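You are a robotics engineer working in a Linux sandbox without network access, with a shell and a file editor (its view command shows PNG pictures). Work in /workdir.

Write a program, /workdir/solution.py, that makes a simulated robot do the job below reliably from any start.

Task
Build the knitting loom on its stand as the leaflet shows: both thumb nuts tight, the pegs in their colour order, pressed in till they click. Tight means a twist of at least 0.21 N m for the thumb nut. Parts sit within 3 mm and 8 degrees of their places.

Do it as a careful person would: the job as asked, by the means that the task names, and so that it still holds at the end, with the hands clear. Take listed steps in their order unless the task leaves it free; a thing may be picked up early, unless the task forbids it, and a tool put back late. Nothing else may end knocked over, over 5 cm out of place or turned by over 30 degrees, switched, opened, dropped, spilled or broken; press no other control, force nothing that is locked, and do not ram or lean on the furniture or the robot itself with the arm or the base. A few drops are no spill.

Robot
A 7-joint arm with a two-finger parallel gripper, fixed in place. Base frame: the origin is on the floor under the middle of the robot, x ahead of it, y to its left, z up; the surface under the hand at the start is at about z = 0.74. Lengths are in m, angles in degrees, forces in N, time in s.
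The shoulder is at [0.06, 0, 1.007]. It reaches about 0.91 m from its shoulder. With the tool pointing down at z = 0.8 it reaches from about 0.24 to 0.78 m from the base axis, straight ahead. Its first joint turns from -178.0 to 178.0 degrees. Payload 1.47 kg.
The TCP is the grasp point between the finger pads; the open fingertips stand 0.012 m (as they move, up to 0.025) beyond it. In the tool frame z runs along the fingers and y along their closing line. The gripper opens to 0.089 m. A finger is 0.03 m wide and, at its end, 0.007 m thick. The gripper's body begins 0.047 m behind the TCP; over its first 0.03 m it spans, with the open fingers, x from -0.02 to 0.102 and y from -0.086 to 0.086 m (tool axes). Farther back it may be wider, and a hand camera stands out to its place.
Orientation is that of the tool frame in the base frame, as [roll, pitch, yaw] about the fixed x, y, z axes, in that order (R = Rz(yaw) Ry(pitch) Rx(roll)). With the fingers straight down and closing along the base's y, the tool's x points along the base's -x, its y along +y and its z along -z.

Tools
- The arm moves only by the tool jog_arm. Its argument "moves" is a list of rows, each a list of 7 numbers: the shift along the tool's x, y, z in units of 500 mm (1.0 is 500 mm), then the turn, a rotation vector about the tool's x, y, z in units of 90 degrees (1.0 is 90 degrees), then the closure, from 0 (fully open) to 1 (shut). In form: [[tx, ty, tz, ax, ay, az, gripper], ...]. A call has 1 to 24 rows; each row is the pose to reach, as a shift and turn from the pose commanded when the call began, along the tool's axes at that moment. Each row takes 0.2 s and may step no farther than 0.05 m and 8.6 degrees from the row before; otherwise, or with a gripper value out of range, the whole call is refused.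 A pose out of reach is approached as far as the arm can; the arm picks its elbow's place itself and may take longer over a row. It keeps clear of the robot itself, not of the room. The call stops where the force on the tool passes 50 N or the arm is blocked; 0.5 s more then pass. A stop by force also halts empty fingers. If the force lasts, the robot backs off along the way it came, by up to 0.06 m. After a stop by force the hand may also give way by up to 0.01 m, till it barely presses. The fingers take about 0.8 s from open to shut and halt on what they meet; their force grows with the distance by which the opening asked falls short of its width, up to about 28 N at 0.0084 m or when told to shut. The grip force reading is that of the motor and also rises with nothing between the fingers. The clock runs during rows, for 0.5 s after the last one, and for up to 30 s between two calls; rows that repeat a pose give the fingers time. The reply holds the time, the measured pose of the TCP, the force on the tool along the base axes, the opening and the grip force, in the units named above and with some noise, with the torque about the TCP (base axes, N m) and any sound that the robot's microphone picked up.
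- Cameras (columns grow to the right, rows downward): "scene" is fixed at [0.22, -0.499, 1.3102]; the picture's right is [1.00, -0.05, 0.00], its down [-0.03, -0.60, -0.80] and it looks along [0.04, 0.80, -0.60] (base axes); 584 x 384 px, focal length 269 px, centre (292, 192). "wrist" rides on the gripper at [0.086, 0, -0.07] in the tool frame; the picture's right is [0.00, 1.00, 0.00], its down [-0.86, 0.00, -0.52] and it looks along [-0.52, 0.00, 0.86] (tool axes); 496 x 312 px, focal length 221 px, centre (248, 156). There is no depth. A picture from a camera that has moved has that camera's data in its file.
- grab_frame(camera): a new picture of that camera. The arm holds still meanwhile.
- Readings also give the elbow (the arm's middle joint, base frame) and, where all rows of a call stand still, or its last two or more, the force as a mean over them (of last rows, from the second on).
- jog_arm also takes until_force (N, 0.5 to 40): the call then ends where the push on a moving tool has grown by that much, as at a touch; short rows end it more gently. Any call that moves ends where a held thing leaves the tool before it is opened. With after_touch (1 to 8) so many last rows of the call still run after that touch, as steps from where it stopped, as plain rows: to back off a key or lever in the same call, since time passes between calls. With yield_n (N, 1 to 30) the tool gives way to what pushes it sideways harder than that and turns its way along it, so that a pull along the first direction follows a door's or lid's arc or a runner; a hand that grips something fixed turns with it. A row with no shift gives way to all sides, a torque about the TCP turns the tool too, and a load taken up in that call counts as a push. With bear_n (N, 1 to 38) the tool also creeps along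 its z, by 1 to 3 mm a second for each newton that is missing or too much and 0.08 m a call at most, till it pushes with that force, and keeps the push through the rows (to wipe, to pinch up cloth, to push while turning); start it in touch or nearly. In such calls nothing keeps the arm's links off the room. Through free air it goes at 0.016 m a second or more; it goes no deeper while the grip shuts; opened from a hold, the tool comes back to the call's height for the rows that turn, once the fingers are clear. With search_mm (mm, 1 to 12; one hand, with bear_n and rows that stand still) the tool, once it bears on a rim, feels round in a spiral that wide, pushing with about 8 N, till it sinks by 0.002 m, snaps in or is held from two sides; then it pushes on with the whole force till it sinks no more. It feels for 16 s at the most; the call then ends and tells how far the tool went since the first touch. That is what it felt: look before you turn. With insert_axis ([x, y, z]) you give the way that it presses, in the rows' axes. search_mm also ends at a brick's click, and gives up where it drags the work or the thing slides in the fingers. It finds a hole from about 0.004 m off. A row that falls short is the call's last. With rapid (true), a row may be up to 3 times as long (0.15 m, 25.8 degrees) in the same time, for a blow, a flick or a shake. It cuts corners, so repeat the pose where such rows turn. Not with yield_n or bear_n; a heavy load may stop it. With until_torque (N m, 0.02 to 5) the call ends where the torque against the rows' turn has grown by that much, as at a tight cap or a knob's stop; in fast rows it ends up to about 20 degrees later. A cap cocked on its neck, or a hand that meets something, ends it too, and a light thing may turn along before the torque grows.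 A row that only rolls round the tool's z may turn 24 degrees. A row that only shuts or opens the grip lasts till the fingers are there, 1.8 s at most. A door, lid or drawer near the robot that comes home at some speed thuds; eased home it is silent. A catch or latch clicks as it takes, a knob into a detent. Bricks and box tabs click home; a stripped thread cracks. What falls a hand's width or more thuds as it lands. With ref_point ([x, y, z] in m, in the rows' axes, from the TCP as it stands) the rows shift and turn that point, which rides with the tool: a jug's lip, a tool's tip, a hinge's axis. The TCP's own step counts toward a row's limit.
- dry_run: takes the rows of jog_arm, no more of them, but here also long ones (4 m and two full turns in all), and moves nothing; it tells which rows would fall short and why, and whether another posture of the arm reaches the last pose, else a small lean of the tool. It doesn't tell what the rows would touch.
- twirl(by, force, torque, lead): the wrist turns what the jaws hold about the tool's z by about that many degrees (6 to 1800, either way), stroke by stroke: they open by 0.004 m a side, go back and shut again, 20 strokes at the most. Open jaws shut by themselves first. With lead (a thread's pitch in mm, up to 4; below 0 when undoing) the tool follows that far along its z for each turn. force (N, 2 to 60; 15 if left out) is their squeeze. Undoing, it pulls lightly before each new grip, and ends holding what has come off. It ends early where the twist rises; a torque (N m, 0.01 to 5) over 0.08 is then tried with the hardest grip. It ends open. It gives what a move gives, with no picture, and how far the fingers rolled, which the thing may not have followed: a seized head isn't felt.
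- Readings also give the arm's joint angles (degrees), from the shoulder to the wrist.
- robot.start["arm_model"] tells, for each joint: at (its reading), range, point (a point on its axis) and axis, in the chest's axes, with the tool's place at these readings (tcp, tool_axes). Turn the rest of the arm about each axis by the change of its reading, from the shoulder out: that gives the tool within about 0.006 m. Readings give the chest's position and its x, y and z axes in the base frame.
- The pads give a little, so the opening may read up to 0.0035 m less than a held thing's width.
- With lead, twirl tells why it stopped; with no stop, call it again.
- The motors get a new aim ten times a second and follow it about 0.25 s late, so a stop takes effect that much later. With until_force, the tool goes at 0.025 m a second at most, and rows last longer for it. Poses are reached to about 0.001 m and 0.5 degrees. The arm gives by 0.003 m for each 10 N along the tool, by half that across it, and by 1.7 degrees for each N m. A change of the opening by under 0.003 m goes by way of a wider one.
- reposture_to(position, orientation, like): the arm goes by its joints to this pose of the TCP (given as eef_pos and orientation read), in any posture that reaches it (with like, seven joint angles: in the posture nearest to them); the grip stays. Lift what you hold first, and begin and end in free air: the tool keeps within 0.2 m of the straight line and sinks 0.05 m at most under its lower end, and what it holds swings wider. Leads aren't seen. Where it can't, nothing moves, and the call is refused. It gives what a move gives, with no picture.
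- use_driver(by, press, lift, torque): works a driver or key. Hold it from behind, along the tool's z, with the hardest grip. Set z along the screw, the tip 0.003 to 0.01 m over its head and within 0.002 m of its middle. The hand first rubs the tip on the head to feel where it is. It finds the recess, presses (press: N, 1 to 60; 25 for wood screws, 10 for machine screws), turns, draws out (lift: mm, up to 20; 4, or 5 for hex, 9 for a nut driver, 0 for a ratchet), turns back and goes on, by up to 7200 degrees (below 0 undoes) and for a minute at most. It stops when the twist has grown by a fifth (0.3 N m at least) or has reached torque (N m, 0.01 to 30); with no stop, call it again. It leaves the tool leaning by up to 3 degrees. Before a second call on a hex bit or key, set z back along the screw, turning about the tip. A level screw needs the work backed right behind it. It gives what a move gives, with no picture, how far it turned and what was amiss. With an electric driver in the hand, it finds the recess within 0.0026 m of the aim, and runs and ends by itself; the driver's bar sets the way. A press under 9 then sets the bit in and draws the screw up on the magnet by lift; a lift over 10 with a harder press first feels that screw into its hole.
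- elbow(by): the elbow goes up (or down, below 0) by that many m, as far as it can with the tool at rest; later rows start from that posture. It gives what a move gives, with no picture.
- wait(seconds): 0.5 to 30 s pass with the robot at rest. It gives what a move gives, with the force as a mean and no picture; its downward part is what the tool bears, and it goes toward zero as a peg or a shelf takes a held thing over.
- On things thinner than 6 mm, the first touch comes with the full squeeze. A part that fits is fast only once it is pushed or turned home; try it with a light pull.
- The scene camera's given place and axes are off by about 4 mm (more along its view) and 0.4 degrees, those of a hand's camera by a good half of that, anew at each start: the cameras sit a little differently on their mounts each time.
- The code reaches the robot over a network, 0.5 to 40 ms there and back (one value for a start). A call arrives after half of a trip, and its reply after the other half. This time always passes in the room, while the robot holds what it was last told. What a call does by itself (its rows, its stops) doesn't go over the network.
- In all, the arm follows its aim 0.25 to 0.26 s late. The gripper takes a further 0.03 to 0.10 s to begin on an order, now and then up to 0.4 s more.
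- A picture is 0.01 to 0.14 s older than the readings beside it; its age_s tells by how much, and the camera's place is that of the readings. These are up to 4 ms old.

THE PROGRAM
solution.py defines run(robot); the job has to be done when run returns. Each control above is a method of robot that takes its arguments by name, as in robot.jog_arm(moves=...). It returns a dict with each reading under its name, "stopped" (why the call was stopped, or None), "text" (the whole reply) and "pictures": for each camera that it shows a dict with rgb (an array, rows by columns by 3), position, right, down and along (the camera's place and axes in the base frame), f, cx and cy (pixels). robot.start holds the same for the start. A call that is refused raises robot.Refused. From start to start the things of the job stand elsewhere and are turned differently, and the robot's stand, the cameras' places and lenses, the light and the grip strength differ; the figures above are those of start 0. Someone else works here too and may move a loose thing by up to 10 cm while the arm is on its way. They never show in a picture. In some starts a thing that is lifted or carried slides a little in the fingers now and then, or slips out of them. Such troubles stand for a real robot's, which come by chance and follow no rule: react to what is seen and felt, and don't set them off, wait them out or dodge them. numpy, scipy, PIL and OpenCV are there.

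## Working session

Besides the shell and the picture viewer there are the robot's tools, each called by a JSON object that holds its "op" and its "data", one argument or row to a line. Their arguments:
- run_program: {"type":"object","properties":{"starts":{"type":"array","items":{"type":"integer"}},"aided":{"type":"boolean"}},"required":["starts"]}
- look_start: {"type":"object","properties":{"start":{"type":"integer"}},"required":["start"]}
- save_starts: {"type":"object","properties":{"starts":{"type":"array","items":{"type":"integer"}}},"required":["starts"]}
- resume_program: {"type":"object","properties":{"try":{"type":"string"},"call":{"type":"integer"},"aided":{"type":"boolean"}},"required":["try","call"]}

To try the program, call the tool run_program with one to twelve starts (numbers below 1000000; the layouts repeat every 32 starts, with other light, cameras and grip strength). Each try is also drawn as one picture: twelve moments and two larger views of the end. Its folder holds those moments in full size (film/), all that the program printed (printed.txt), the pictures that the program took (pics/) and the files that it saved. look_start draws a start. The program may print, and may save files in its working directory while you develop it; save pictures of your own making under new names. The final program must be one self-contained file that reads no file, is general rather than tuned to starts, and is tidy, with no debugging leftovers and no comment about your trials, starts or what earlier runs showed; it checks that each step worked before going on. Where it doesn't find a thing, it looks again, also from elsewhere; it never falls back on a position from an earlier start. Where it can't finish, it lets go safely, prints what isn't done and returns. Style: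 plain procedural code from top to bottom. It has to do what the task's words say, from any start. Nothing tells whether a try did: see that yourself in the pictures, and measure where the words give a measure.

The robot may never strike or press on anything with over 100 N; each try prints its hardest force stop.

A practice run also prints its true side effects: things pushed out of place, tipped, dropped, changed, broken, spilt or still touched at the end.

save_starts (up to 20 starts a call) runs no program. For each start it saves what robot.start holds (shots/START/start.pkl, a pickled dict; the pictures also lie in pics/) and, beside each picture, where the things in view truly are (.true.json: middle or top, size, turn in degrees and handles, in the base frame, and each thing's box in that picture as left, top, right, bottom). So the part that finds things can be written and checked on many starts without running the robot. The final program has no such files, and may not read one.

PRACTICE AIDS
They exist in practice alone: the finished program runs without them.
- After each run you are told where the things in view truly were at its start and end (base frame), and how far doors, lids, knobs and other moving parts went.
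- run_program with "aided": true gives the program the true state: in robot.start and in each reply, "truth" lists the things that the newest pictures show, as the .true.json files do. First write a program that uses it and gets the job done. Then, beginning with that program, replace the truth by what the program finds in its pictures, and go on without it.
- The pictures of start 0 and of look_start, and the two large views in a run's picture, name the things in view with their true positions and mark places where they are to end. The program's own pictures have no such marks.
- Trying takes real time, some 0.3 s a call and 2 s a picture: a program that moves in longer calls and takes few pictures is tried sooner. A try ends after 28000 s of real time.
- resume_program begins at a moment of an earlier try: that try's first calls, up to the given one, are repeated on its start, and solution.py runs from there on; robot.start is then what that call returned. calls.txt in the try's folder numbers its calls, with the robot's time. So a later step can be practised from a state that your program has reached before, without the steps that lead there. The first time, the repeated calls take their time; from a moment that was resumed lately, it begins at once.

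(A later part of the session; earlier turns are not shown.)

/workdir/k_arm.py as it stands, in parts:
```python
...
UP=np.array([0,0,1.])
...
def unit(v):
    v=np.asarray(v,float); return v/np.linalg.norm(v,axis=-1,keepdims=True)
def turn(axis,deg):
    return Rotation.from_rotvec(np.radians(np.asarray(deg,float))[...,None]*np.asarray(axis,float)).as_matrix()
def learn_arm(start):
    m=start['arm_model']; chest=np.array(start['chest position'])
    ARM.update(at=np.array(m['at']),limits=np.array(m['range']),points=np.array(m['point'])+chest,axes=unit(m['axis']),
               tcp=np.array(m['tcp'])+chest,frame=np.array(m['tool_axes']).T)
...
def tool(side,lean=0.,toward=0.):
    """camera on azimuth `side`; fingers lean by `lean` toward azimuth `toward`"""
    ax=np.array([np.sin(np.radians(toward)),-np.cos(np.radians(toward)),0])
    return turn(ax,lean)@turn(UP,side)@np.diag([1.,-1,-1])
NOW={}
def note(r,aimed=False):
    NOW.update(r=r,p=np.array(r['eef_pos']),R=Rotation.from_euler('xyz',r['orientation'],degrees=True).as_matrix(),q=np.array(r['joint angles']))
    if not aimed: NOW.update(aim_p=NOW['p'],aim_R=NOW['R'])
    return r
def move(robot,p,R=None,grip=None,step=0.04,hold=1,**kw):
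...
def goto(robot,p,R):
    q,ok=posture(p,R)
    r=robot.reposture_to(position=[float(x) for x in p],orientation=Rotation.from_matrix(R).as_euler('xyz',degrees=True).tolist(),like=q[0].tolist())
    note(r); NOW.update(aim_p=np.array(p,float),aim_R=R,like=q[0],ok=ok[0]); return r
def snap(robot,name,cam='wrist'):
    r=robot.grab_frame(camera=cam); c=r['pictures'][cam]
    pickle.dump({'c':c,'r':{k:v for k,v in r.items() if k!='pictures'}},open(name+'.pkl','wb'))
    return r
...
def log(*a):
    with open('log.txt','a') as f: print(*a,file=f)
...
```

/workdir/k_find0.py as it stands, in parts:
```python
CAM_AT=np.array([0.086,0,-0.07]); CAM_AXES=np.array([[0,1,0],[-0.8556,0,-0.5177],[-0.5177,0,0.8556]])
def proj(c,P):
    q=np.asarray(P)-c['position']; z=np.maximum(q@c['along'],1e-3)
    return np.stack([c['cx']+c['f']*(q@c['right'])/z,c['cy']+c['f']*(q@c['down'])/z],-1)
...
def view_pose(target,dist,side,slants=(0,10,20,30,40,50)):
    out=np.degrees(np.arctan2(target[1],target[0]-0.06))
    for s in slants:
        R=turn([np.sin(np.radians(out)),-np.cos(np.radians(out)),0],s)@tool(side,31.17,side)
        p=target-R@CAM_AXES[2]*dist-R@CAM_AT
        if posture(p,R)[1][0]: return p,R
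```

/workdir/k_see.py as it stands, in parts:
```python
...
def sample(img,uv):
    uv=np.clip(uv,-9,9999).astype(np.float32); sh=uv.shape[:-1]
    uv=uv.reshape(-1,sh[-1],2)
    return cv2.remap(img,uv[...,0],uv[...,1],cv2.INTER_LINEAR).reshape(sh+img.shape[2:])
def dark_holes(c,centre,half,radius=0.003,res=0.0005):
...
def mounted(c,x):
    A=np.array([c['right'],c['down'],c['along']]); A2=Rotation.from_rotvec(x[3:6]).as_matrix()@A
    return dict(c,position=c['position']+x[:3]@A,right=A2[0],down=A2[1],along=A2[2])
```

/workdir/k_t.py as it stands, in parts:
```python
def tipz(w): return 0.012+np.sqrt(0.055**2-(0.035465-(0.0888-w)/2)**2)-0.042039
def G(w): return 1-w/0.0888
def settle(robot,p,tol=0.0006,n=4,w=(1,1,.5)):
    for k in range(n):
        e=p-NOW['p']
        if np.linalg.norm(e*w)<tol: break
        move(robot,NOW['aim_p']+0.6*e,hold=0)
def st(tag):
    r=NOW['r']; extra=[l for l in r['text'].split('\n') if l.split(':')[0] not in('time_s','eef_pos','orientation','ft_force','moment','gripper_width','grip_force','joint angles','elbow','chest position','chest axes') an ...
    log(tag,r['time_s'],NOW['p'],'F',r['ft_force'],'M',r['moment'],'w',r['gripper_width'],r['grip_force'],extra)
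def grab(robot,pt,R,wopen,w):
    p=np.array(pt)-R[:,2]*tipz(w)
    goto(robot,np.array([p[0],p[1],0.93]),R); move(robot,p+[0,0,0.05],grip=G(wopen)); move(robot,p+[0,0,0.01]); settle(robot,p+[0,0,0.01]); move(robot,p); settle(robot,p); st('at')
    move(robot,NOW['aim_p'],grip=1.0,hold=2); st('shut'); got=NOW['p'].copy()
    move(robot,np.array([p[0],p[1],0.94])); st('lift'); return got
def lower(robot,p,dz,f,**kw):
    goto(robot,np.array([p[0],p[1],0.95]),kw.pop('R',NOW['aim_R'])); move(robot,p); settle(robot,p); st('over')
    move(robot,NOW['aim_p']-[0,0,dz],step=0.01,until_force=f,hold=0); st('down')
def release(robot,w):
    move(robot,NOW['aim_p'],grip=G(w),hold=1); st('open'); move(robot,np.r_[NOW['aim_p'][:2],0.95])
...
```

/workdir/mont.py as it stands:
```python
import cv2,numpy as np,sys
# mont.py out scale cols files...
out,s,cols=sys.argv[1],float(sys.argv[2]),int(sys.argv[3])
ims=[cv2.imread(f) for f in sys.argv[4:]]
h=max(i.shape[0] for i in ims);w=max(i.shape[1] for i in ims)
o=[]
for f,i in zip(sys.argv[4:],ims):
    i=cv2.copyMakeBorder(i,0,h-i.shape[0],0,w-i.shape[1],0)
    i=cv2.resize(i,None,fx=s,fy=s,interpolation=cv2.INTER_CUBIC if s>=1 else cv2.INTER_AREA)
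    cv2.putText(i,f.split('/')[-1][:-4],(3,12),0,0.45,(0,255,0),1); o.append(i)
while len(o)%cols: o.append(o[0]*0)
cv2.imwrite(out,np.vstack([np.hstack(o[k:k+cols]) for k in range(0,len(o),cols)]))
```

```bash
cd /workdir; awk '$2>197 && $2<216' runs/011_start0/calls.txt
cat >> k_t.py <<'E'
X=np.r_[.00169,.00071,.00165,np.radians([.145,-.217,.043])]
def begin(robot,g):
    learn_arm(pickle.load(open('/workdir/shots/0/start.pkl','rb')) if 'arm_model' not in robot.start else robot.start); note(robot.wait(seconds=0.5)); NOW['grip']=g
def ringholes(robot):
    goto(robot,*view_pose(np.array([0.557,0.283,0.836])-0.02*V,0.2,45))
    c=mounted(snap(robot,'ring')['pictures']['wrist'],X); H=dark_holes(c,np.array([0.557,0.283,0.836]),0.08)[:,:3]
    f=lambda x:np.stack([x[0]+0.055*np.cos(x[2]+np.radians(15+30*np.arange(12))),x[1]+0.055*np.sin(x[2]+np.radians(15+30*np.arange(12))),np.full(12,0.836)],1)
    r=least_squares(lambda x:np.linalg.norm(H[:,None]-f(x),axis=2).min(1),[0.557,0.283,-np.pi/4]); log('ring',len(H),r.x,r.fun.max())
    return f(r.x)
E
cat k_arm.py k_find0.py k_see.py k_t.py - > solution.py <<'E'
def run(robot):
    begin(robot,G(0.038))
    for j in range(2):
        r=note(robot.twirl(by=720,lead=1.25,torque=0.3,force=30)); st('twirl'); log(NOW['q'])
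    release(robot,0.045)
    move(robot,NOW['aim_p'],grip=0)
    H=ringholes(robot)
    c=np.array([0.512,0.018,0.74]); got=grab(robot,c+[0,0,0.022],tool(-45),0.03,0.012); snap(robot,'p0')
    lower(robot,H[9]+[0,0,0.004]+got-c,0.02,4,R=tool(-45+15)); snap(robot,'p0b')
    for j in range(8):
        r=move(robot,NOW['aim_p']-[0,0,0.0015],hold=1); st('press')
    snap(robot,'p0c')
    release(robot,0.03)
    snap(robot,'p1')
E
```

```text
136 198.0 s jog_arm
137 198.9 s jog_arm
138 202.5 s jog_arm
139 207.0 s jog_arm
140 207.8 s jog_arm
141 208.9 s jog_arm
142 214.3 s jog_arm
143 215.8 s wait
```

{"op": "resume_program", "data": {
  "try": "runs/011_start0",
  "call": 140
}}

```text
start 0: the program ran to its end; ended at 277 s after 39 calls; force stops 0; side effects: none; picture: runs/012_start0/film.png
truly, at the start (base frame, m): loom ring middle [0.272, 0.433, 0.756], turned -85.0 degrees; wooden sleeve middle [0.336, 0.201, 0.767], turned 173.0 degrees; wooden sleeve middle [0.587, -0.051, 0.767], turned 71.0 degrees; thumb nut middle [0.387, 0.13, 0.747], turned -67.0 degrees; thumb nut middle [0.426, 0.1, 0.747], turned -153.0 degrees; pink loom peg middle [0.841, 0.2, 0.763], turned -122.0 degrees; teal loom peg middle [0.682, -0.079, 0.763], turned 102.0 degrees; yellow loom peg middle [0.625, -0.006, 0.755], turned 58.0 degrees; pink loom peg middle [0.512, 0.018, 0.763], turned 52.0 degrees; teal loom peg middle [0.755, 0.056, 0.755], turned 123.0 degrees; yellow loom peg middle [0.7, 0.205, 0.755], turned -30.0 degrees; pink loom peg middle [0.454, 0.147, 0.755], turned 139.0 degrees; teal loom peg middle [0.877, 0.113, 0.763], turned -17.0 degrees; yellow loom peg middle [0.477, 0.041, 0.763], turned 146.0 degrees; pink loom peg middle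 [0.566, 0.107, 0.755], turned -100.0 degrees; teal loom peg middle [0.719, 0.261, 0.763], turned -42.0 degrees
truly, at the end (base frame, m): loom ring middle [0.557, 0.283, 0.829], turned -45.0 degrees; wooden sleeve middle [0.483, 0.357, 0.794], turned 171.0 degrees; wooden sleeve middle [0.633, 0.209, 0.794], turned 71.0 degrees; thumb nut middle [0.387, 0.13, 0.747], turned -67.0 degrees; thumb nut middle [0.632, 0.208, 0.843], turned -91.0 degrees; pink loom peg middle [0.841, 0.2, 0.763], turned -122.0 degrees; teal loom peg middle [0.682, -0.079, 0.763], turned 102.0 degrees; yellow loom peg middle [0.625, -0.006, 0.755], turned 58.0 degrees; pink loom peg middle [0.411, 0.133, 0.746], turned 30.0 degrees; teal loom peg middle [0.755, 0.056, 0.755], turned 123.0 degrees; pink loom peg middle [0.455, 0.148, 0.755], turned 140.0 degrees; teal loom peg middle [0.877, 0.113, 0.763], turned -17.0 degrees; yellow loom peg middle [0.477, 0.041, 0.763], turned 146.0 degrees; pink loom peg middle [0.566, 0.108, 0.755], turned -100.0 degrees; teal loom peg middle [0.719, 0.261, 0.763], turned -42.0 degrees; yellow loom peg middle [0.559, 0.038, 0.755], turned 0.0 degrees
```

```bash
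cd /workdir; D=$(ls -d runs/*|tail -1); cat $D/log.txt | sed 's/, /,/g' | cut -c1-400;  python3 mont.py v/a.png 1 4 $(ls $D/pics/*wrist.png | tail -n 4)
```

```text
twirl 226.8 [0.6317 0.2089 0.8623] F [-1.3,-0.1,0.6] M [0.01,0.02,-0.02] w 0.0417 0.1 ['mean force: [-0.26,0.13,0.03]','fingers rolled: 252.0','strokes: 3','stopped: the twist at the wrist rose to the torque asked for']
[ 43.6  36.3 -30.5  89.1  20.9  60.3  74. ]
twirl 238.6 [0.6317 0.2088 0.8623] F [0.5,-0.1,-0.2] M [0.0,0.0,0.0] w 0.0387 0.3 ['mean force: [0.08,0.05,-0.01]','fingers rolled: 1.0','strokes: 2','stopped: the twist at the wrist rose to the torque asked for']
[ 43.6  36.3 -30.5  89.2  20.8  60.2  76.5]
open 239.7 [0.6317 0.2088 0.8623] F [-0.2,-0.3,0.2] M [-0.01,-0.02,0.0] w 0.0446 0.1 ['mean force: [-0.07,0.01,0.06]']
ring 12 [ 0.55832824  0.28119148 -0.78621178] 0.00029312893408469206
at 254.8 [0.5123 0.0183 0.7874] F [-0.7,0.1,0.1] M [-0.01,0.01,0.0] w 0.0303 0.1 []
shut 256.3 [0.5124 0.0183 0.787 ] F [-0.8,-0.3,0.1] M [0.02,0.0,0.02] w 0.0139 28.0 ['mean force: [-0.06,0.05,0.12]']
lift 257.8 [0.5118 0.0178 0.9389] F [-0.1,0.4,0.3] M [-0.04,-0.01,-0.01] w 0.0139 28.1 []
over 264.8 [0.5318 0.2328 0.8868] F [-0.7,0.3,-0.5] M [0.02,0.0,0.0] w 0.0139 28.1 []
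down 265.9 [0.5312 0.2333 0.8817] F [-0.5,-0.7,0.9] M [-0.03,0.05,0.02] w 0.0139 27.8 ["stopped in row 2: the force on the tool changed by as much as was asked; the commanded pose now lies on the row's line,as far along as the tool got"]
press 266.9 [0.5322 0.2333 0.8818] F [-0.8,0.8,3.0] M [0.03,0.03,0.02] w 0.0139 28.2 []
press 267.8 [0.5326 0.2333 0.8816] F [-0.5,0.3,5.1] M [0.0,0.04,0.01] w 0.0139 28.0 []
press 268.8 [0.5328 0.2333 0.8815] F [-0.6,-0.7,6.1] M [0.02,0.01,0.0] w 0.0139 27.4 []
press 269.7 [0.5333 0.2332 0.8814] F [-0.4,-1.2,9.1] M [0.05,0.07,-0.02] w 0.0139 28.2 []
press 270.6 [0.5337 0.2334 0.8815] F [-0.7,-1.7,11.0] M [-0.05,0.01,0.0] w 0.0139 27.6 []
press 271.6 [0.5341 0.2336 0.8814] F [0.1,-0.3,12.4] M [0.03,0.03,0.03] w 0.0139 27.8 []
press 272.5 [0.5342 0.2337 0.8816] F [-1.3,-2.3,14.3] M [-0.05,0.05,0.01] w 0.0139 27.6 []
press 273.4 [0.5344 0.2339 0.8816] F [-1.8,-0.4,15.6] M [-0.02,0.06,0.04] w 0.0139 27.7 []
open 275.7 [0.5343 0.2336 0.8821] F [0.4,-0.4,-0.2] M [-0.04,-0.02,0.01] w 0.0302 0.1 ['mean force: [-0.12,0.13,0.17]']
```

View /workdir/v/a.png

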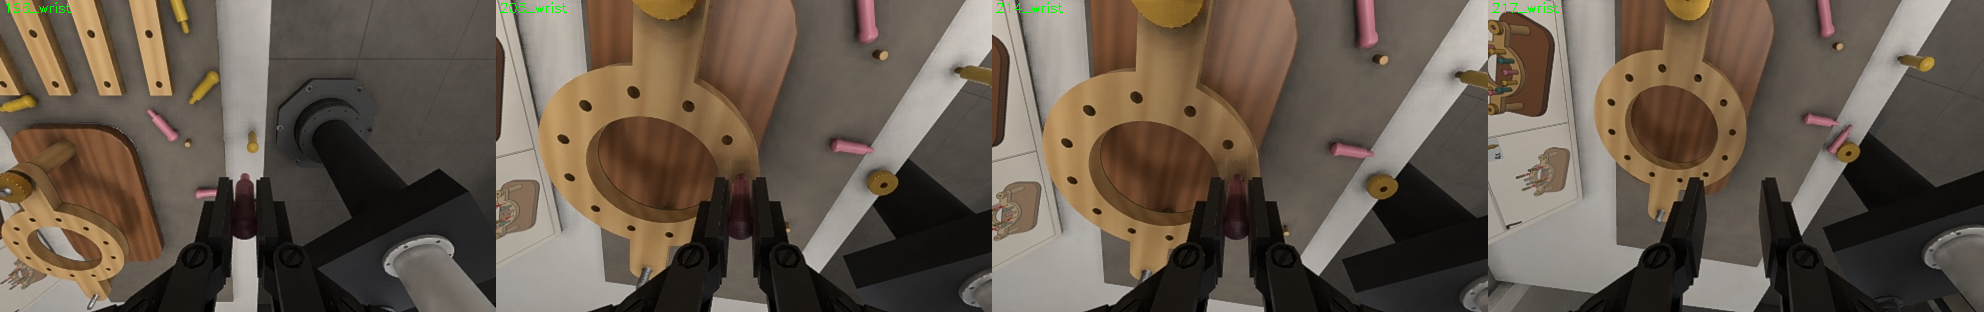

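```bash
cd /workdir
cat >> k_t.py <<'E'
HOLES=np.array([[0.182+0.048*i,-0.075+0.056*j,0] for i in range(3) for j in range(4)])
def calib(robot):
    global X
    o=np.array([0.522,0.246,0.762]); mid=o+0.23*U+0.01*V; C=[]
    for side,lean in ((45,31),(-50,0),(120,0),(10,5)):
        R=tool(side,lean,side); goto(robot,mid-R@CAM_AXES[2]*0.24-R@CAM_AT,R); C.append(snap(robot,f'c{len(C)}')['pictures']['wrist'])
    obs=[]
    for k,c in enumerate(C):
        for h in dark_holes(c,mid,0.12):
            e=np.linalg.norm(o+HOLES@turn(UP,-45).T-h[:3],axis=1)
            if e.min()<0.008: obs.append((k,e.argmin(),proj(c,h[:3])))
    def res(x):
        P=HOLES@turn(UP,x[9]).T+x[6:9]; cs=[mounted(c,x) for c in C]
        return np.concatenate([proj(cs[k],P[j])-uv for k,j,uv in obs])
    r=least_squares(res,np.r_[np.zeros(6),o,-45],loss='soft_l1',f_scale=0.3); X=r.x
    log('rms',len(obs),np.sqrt(np.mean(r.fun**2)),X[:3]*1000,np.degrees(X[3:6]),X[6:], np.sqrt(np.diag(np.linalg.inv(r.jac.T@r.jac)))*150)
E
awk '$2>238 && $2<246' runs/012_start0/calls.txt
cat k_arm.py k_find0.py k_see.py k_t.py - > solution.py <<'E'
def run(robot):
    begin(robot,0); move(robot,NOW['aim_p']+[0,0,0.03])
    calib(robot)
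    H=ringholes(robot)
    c=np.array([0.512,0.018,0.74]); got=grab(robot,c+[0,0,0.028],tool(-45),0.03,0.012); snap(robot,'p0')
    t=H[9]+got-c; R=tool(-30); goto(robot,t+[0,0,0.04],R)
    for off in ([0,0],[0,1],[0,-1],[1,0],[-1,0],[0,1.7],[0,-1.7],[1.7,0],[-1.7,0],[0,0]):
        p=t+[0,0,0.003]+R@[off[0]/1000,off[1]/1000,0]; move(robot,p); settle(robot,p,0.0004); e=(R.T@(NOW['p']-t)*1000).round(1)
        r=move(robot,NOW['aim_p']-[0,0,0.009],step=0.003,until_force=3,hold=0); log(off,e,(R.T@(NOW['p']-t)*1000).round(1),r['ft_force'],r['gripper_width'],bool(r['stopped']),'click' in r['text'])
    snap(robot,'p0b')
    for j in range(10):
        r=move(robot,NOW['aim_p']-[0,0,0.0012],hold=1); st('press'); log(((t-NOW['p'])*1000).round(1))
    snap(robot,'p0c')
    release(robot,0.03)
    snap(robot,'p1')
E
```

```text
143 238.6 s twirl
144 239.7 s jog_arm
145 241.0 s jog_arm
146 242.4 s jog_arm
147 245.6 s reposture_to
148 245.6 s grab_frame
```

{"op": "resume_program", "data": {
  "try": "runs/012_start0",
  "call": 146
}}

```text
start 0: the program ran to its end; ended at 336 s after 94 calls; force stops 0; side effects: none; picture: runs/013_start0/film.png
truly, at the start (base frame, m): loom ring middle [0.272, 0.433, 0.756], turned -85.0 degrees; wooden sleeve middle [0.336, 0.201, 0.767], turned 173.0 degrees; wooden sleeve middle [0.587, -0.051, 0.767], turned 71.0 degrees; thumb nut middle [0.387, 0.13, 0.747], turned -67.0 degrees; thumb nut middle [0.426, 0.1, 0.747], turned -153.0 degrees; pink loom peg middle [0.841, 0.2, 0.763], turned -122.0 degrees; teal loom peg middle [0.682, -0.079, 0.763], turned 102.0 degrees; yellow loom peg middle [0.625, -0.006, 0.755], turned 58.0 degrees; pink loom peg middle [0.512, 0.018, 0.763], turned 52.0 degrees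; teal loom peg middle [0.755, 0.056, 0.755], turned 123.0 degrees; yellow loom peg middle [0.7, 0.205, 0.755], turned -30.0 degrees; pink loom peg middle [0.454, 0.147, 0.755], turned 139.0 degrees; teal loom peg middle [0.877, 0.113, 0.763], turned -17.0 degrees; yellow loom peg middle [0.477, 0.041, 0.763], turned 146.0 degrees; pink loom peg middle [0.566, 0.107, 0.755], turned -100.0 degrees; teal loom peg middle [0.719, 0.261, 0.763], turned -42.0 degrees
truly, at the end (base frame, m): loom ring middle [0.557, 0.283, 0.829], turned -45.0 degrees; wooden sleeve middle [0.483, 0.357, 0.794], turned 172.0 degrees; wooden sleeve middle [0.633, 0.209, 0.794], turned 71.0 degrees; thumb nut middle [0.387, 0.13, 0.747], turned -67.0 degrees; thumb nut middle [0.632, 0.208, 0.843], turned -90.0 degrees; pink loom peg middle [0.841, 0.2, 0.763], turned -122.0 degrees; teal loom peg middle [0.682, -0.079, 0.763], turned 102.0 degrees; yellow loom peg middle [0.625, -0.006, 0.755], turned 58.0 degrees; pink loom peg middle [0.531, 0.235, 0.851], turned 69.0 degrees; teal loom peg middle [0.755, 0.056, 0.755], turned 123.0 degrees; pink loom peg middle [0.455, 0.148, 0.755], turned 140.0 degrees; teal loom peg middle [0.877, 0.113, 0.763], turned -17.0 degrees; yellow loom peg middle [0.477, 0.041, 0.763], turned 146.0 degrees; pink loom peg middle [0.566, 0.107, 0.755], turned -100.0 degrees; teal loom peg middle [0.719, 0.261, 0.763], turned -42.0 degrees; yellow loom peg middle [0.559, 0.038, 0.755], turned 0.0 degrees
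```

```bash
cd /workdir; D=$(ls -d runs/*|tail -1); cat $D/log.txt | sed 's/, /,/g' | cut -c1-300
```

```text
rms 48 0.11863121674733457 [1.33910637 1.43562909 1.41394025] [-0.01006492 -0.31934048  0.11005052] [  0.52177502   0.2460083    0.76190399 -44.94678429] [  0.57012003   0.31297099   0.14350996   1.20907881   2.3928141    4.56518432   0.77751944   0.85751758   0.12815725 284.88020757]
ring 12 [ 0.55828244  0.28146126 -0.78276218] 0.0001830375952116373
at 270.2 [0.5121 0.0173 0.793 ] F [-0.9,-0.1,0.4] M [0.01,-0.04,-0.01] w 0.0295 0.0 []
shut 271.7 [0.5122 0.0185 0.793 ] F [1.3,-0.2,-1.0] M [-0.02,0.03,-0.02] w 0.0135 28.0 ['mean force: [-0.2,0.23,-0.12]']
lift 273.2 [0.512  0.0177 0.9412] F [-0.5,-0.2,-0.3] M [-0.01,-0.03,-0.01] w 0.0135 27.8 []
[0,0] [ 0.2 -0.4 -3. ] [-0.4  0.3  3.3] [-0.4,-0.1,-0.2] 0.0135 True False
[0,1] [-0.2  0.9 -2.5] [-0.2  0.8  3.5] [-0.7,0.3,0.4] 0.0135 True False
[0,-1] [ 0.1 -0.9 -3.5] [-0.9 -0.6  3.4] [0.8,0.2,-1.2] 0.0135 True False
[1,0] [ 1.8 -0.9 -2.3] [ 1.1 -0.5  0.7] [-1.3,0.5,0.3] 0.0135 True False
[-1,0] [-1.4 -0.3 -2.6] [-0.6 -0.8  3.6] [0.5,0.3,-1.7] 0.0135 True False
[0,1.7] [-0.5  1.8 -3.3] [-0.1  0.8  2.6] [1.8,3.2,0.3] 0.0135 True False
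[0,-1.7] [ 0.8 -1.1 -3.1] [ 0.1 -3.1  0.3] [-0.1,-0.2,0.7] 0.0135 True False
[1.7,0] [ 2.5 -0.  -2.9] [ 2.1 -0.8  0.2] [-0.1,-0.3,0.5] 0.0135 True False
[-1.7,0] [-1.8 -0.5 -3.4] [-1.4  0.3  3.5] [1.0,0.0,-0.6] 0.0135 True False
[0,0] [ 0.7 -0.7 -2.7] [-0.  -0.3  3.1] [0.1,0.5,-0.6] 0.0135 True False
press 324.8 [0.5312 0.2345 0.8861] F [0.2,2.7,1.7] M [0.11,-0.01,-0.01] w 0.0135 27.9 []
[-0.1 -0.2  2.9]
press 325.7 [0.5313 0.2344 0.8855] F [0.0,1.9,3.0] M [0.11,0.08,-0.01] w 0.0135 28.0 []
[-0.2 -0.1  3.5]
press 326.7 [0.5313 0.2347 0.8838] F [-1.1,1.3,4.2] M [0.04,0.05,-0.01] w 0.0135 27.7 []
[-0.2 -0.4  5.2]
press 327.6 [0.5314 0.2347 0.8837] F [-1.4,0.4,3.7] M [0.07,0.07,0.0] w 0.0135 28.1 []
[-0.3 -0.4  5.3]
press 328.6 [0.5315 0.2345 0.8834] F [-2.2,1.0,6.6] M [0.05,0.1,0.0] w 0.0135 27.9 []
[-0.4 -0.2  5.6]
press 329.5 [0.5313 0.2344 0.8831] F [-0.8,1.1,6.1] M [0.09,0.03,0.02] w 0.0135 28.1 []
[-0.2 -0.1  5.9]
press 330.4 [0.5315 0.2346 0.8826] F [-1.2,-0.4,7.4] M [0.02,0.05,0.02] w 0.0135 27.9 []
[-0.4 -0.3  6.4]
press 331.4 [0.5319 0.2343 0.8819] F [-1.2,0.0,10.3] M [0.0,0.09,0.01] w 0.0135 28.1 []
[-0.8 -0.   7.1]
press 332.3 [0.532  0.2343 0.8816] F [-1.8,-0.8,9.3] M [0.02,0.1,0.02] w 0.0135 27.8 []
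[-0.9 -0.   7.4]
press 333.2 [0.5324 0.2339 0.8799] F [-0.9,0.6,8.6] M [0.03,0.03,0.01] w 0.0135 27.7 []
[-1.3  0.4  9.1]
open 335.0 [0.5324 0.2338 0.8799] F [0.4,0.1,-0.1] M [-0.01,0.0,0.01] w 0.0306 0.1 ['mean force: [0.04,0.22,0.35]']
```

```bash
cd /workdir; tail -6 runs/013_start0/calls.txt; grep -c . runs/013_start0/calls.txt
cat k_arm.py k_find0.py k_see.py k_t.py - > solution.py <<'E'
X=np.r_[.00134,.00144,.00141,np.radians([-.01,-.319,.11])]
def run(robot):
    begin(robot,1.0)
    for j in range(10):
        r=move(robot,NOW['aim_p']-[0,0,0.0012],hold=1); st('press')
    snap(robot,'p0c')
    release(robot,0.03); move(robot,NOW['aim_p'],grip=0)
    H=ringholes(robot)
    c=np.array([0.566,0.107,0.755]); snap(robot,'p1')
    tipdir=np.r_[unit([float(x) for x in open('/workdir/dir.txt').read().split()]),0]; az=np.degrees(np.arctan2(tipdir[1],tipdir[0]))
    ax=unit(-tipdir+[0,0,0.05]); tip=c-ax*0.0235
    R=tool(az,45,az)
    low=tip+ax*0.026; low[2]=0.7502
    corner=np.array([-0.015,0,tipz(0.012)]); p=low-R@corner
    goto(robot,np.r_[p[:2],0.93],R); move(robot,p+[0,0,0.03],grip=G(0.03)); snap(robot,'l0'); move(robot,p+[0,0,0.008]); settle(robot,p+[0,0,0.008]);move(robot,p,until_force=5); st('at')
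    move(robot,NOW['aim_p'],grip=1.0,hold=2); st('shut'); tl=NOW['R'].T@(tip-NOW['p']); al=NOW['R'].T@ax; log(tl,al)
    move(robot,np.r_[p[:2],0.94]); snap(robot,'l1')
    lean=np.degrees(np.arccos(-al[2])); R=tool(45+15+180,lean,45+15); log(R@al)
    t=H[9-3*0-3*0-0 if False else 6]; t=H[9+0] if False else H[8]
    lean_to=45-15; R=tool(lean_to+180,lean,lean_to)
    if (R@al)[2]<0.99: R=tool(lean_to,lean,lean_to)
    log(R@al); t=t-R@tl
    lower(robot,t+[0,0,0.004],0.02,4,R=R); snap(robot,'l2'); log(NOW['q'])
    for j in range(14):
        r=move(robot,NOW['aim_p']-[0,0,0.0015],hold=1); st('press'); log(((t-NOW['p'])*1000).round(1))
        if 'click' in r['text']: break
    snap(robot,'l3')
    release(robot,0.025); snap(robot,'l4')
E
python3 - <<'E'
exec(open('t3.py').read().split("if __name__")[0])
c=pickle.load(open('runs/006_start0/a00.pkl','rb'))['c']
a=np.array([np.cos(np.radians(-10)),np.sin(np.radians(-10)),0])
for s in (-0.02,0.02): print(s, sample(c['rgb'],proj(c,np.array([0.566,0.107,0.755])+s*a+np.linspace(-.008,.008,9)[:,None]*np.cross(UP,a))[None])[0,:,0])
open('dir.txt','w').write(f'{a[0]} {a[1]}')
E
```

```text
235 332.3 s jog_arm
236 333.2 s jog_arm
237 333.3 s grab_frame
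238 335.0 s jog_arm
239 336.2 s jog_arm
240 336.2 s grab_frame
240
-0.02 [ 89 102 167 191 197 194 169 152 114]
0.02 [ 88  84  79  87 155 158 111  69  66]
```

{"op": "resume_program", "data": {
  "try": "runs/013_start0",
  "call": 236
}}

```text
start 0: the program crashed; ended at 364 s after 28 calls; force stops 0; side effects: loom pink peg is still touched; picture: runs/014_start0/film.png
truly, at the start (base frame, m): loom ring middle [0.272, 0.433, 0.756], turned -85.0 degrees; wooden sleeve middle [0.336, 0.201, 0.767], turned 173.0 degrees; wooden sleeve middle [0.587, -0.051, 0.767], turned 71.0 degrees; thumb nut middle [0.387, 0.13, 0.747], turned -67.0 degrees; thumb nut middle [0.426, 0.1, 0.747], turned -153.0 degrees; pink loom peg middle [0.841, 0.2, 0.763], turned -122.0 degrees; teal loom peg middle [0.682, -0.079, 0.763], turned 102.0 degrees; yellow loom peg middle [0.625, -0.006, 0.755], turned 58.0 degrees; pink loom peg middle [0.512, 0.018, 0.763], turned 52.0 degrees; teal loom peg middle [0.755, 0.056, 0.755], turned 123.0 degrees; yellow loom peg middle [0.7, 0.205, 0.755], turned -30.0 degrees; pink loom peg middle [0.454, 0.147, 0.755], turned 139.0 degrees; teal loom peg middle [0.877, 0.113, 0.763], turned -17.0 degrees; yellow loom peg middle [0.477, 0.041, 0.763], turned 146.0 degrees; pink loom peg middle [0.566, 0.107, 0.755], turned -100.0 degrees; teal loom peg middle [0.719, 0.261, 0.763], turned -42.0 degrees
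truly, at the end (base frame, m): loom ring middle [0.557, 0.283, 0.829], turned -45.0 degrees; wooden sleeve middle [0.483, 0.357, 0.794], turned 172.0 degrees; wooden sleeve middle [0.633, 0.209, 0.794], turned 71.0 degrees; thumb nut middle [0.387, 0.13, 0.747], turned -67.0 degrees; thumb nut middle [0.633, 0.209, 0.843], turned -90.0 degrees; pink loom peg middle [0.841, 0.2, 0.763], turned -122.0 degrees; teal loom peg middle [0.682, -0.079, 0.763], turned 102.0 degrees; yellow loom peg middle [0.626, -0.006, 0.755], turned 58.0 degrees; pink loom peg middle [0.531, 0.235, 0.849], turned 70.0 degrees; teal loom peg middle [0.755, 0.056, 0.755], turned 123.0 degrees; yellow loom peg middle [0.701, 0.206, 0.755], turned -30.0 degrees; pink loom peg middle [0.455, 0.148, 0.755], turned 140.0 degrees; teal loom peg middle [0.877, 0.113, 0.763], turned -17.0 degrees; yellow loom peg middle [0.477, 0.041, 0.763], turned 146.0 degrees; pink loom peg middle [0.565, 0.105, 0.917], turned -100.0 degrees; teal loom peg middle [0.719, 0.261, 0.763], turned -42.0 degrees
Traceback (most recent call last):
  File "solution.py", line 200, in run
    lower(robot,t+[0,0,0.004],0.02,4,R=R); snap(robot,'l2'); log(NOW['q'])
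    ~~~~~^^^^^^^^^^^^^^^^^^^^^^^^^^^^^^^^
  File "solution.py", line 148, in lower
    goto(robot,np.array([p[0],p[1],0.95]),kw.pop('R',NOW['aim_R'])); move(robot,p); settle(robot,p); st('over')
    ~~~~^^^^^^^^^^^^^^^^^^^^^^^^^^^^^^^^^^^^^^^^^^^^^^^^^^^^^^^^^^^
  File "solution.py", line 66, in goto
    r=robot.reposture_to(position=[float(x) for x in p],orientation=Rotation.from_matrix(R).as_euler('xyz',degrees=True).tolist(),like=q[0].tolist())
Refused: it found no way there; nothing moved
```

```bash
cd /workdir; D=$(ls -d runs/*|tail -1); cat $D/log.txt | sed 's/, /,/g' | cut -c1-200;  python3 mont.py v/a.png 1 3 $(ls $D/pics/*wrist.png | tail -n 6)
```

```text
press 336.4 [0.5318 0.2342 0.881 ] F [-2.2,-0.8,9.9] M [-0.01,0.15,0.01] w 0.0136 27.1 []
press 337.4 [0.532  0.2342 0.8788] F [-1.2,-0.5,8.3] M [-0.01,0.06,0.01] w 0.0136 28.3 []
press 338.3 [0.5319 0.2339 0.8778] F [-1.5,-0.8,8.1] M [-0.02,0.11,0.0] w 0.0136 27.9 ['heard: snap']
press 339.2 [0.532  0.234  0.8773] F [-4.5,-0.8,8.7] M [-0.03,0.11,0.0] w 0.0136 28.0 []
press 340.2 [0.5323 0.2342 0.8772] F [-3.4,-1.9,11.5] M [-0.09,0.16,-0.01] w 0.0136 28.2 []
press 341.1 [0.5326 0.2342 0.8771] F [-3.1,-0.6,14.4] M [-0.11,0.1,0.01] w 0.0136 28.2 []
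press 342.0 [0.5327 0.2342 0.8771] F [-3.2,-2.6,14.4] M [-0.06,0.11,-0.01] w 0.0136 27.4 []
press 343.0 [0.5334 0.2348 0.8768] F [-3.0,-2.2,17.1] M [-0.11,0.14,0.0] w 0.0136 27.5 []
press 343.9 [0.5339 0.2348 0.8767] F [-3.7,-3.0,17.9] M [-0.1,0.12,-0.02] w 0.0136 27.9 []
press 344.9 [0.534  0.2349 0.8766] F [-3.9,-3.7,20.0] M [-0.13,0.13,0.0] w 0.0136 28.4 []
open 346.9 [0.5336 0.2349 0.8769] F [0.9,0.7,0.4] M [0.0,-0.01,-0.01] w 0.0303 0.1 ['mean force: [-0.33,-0.06,-0.14]']
ring 11 [ 0.55871938  0.281482   -0.78269913] 0.00021687899399162606
at 360.6 [0.5569 0.1078 0.7788] F [-0.3,0.1,0.5] M [0.01,-0.01,-0.02] w 0.03 0.0 []
shut 362.2 [0.5569 0.1078 0.7788] F [-0.2,-0.1,0.2] M [0.01,-0.01,0.02] w 0.0112 27.3 ['mean force: [-0.03,-0.16,-0.1]']
[ 0.00530325 -0.00074969  0.04070026] [-0.66961378 -0.00219003 -0.74270626]
[ 0.00189529 -0.00109732  0.9999976 ]
[ 0.00109271 -0.00189795  0.9999976 ]
```

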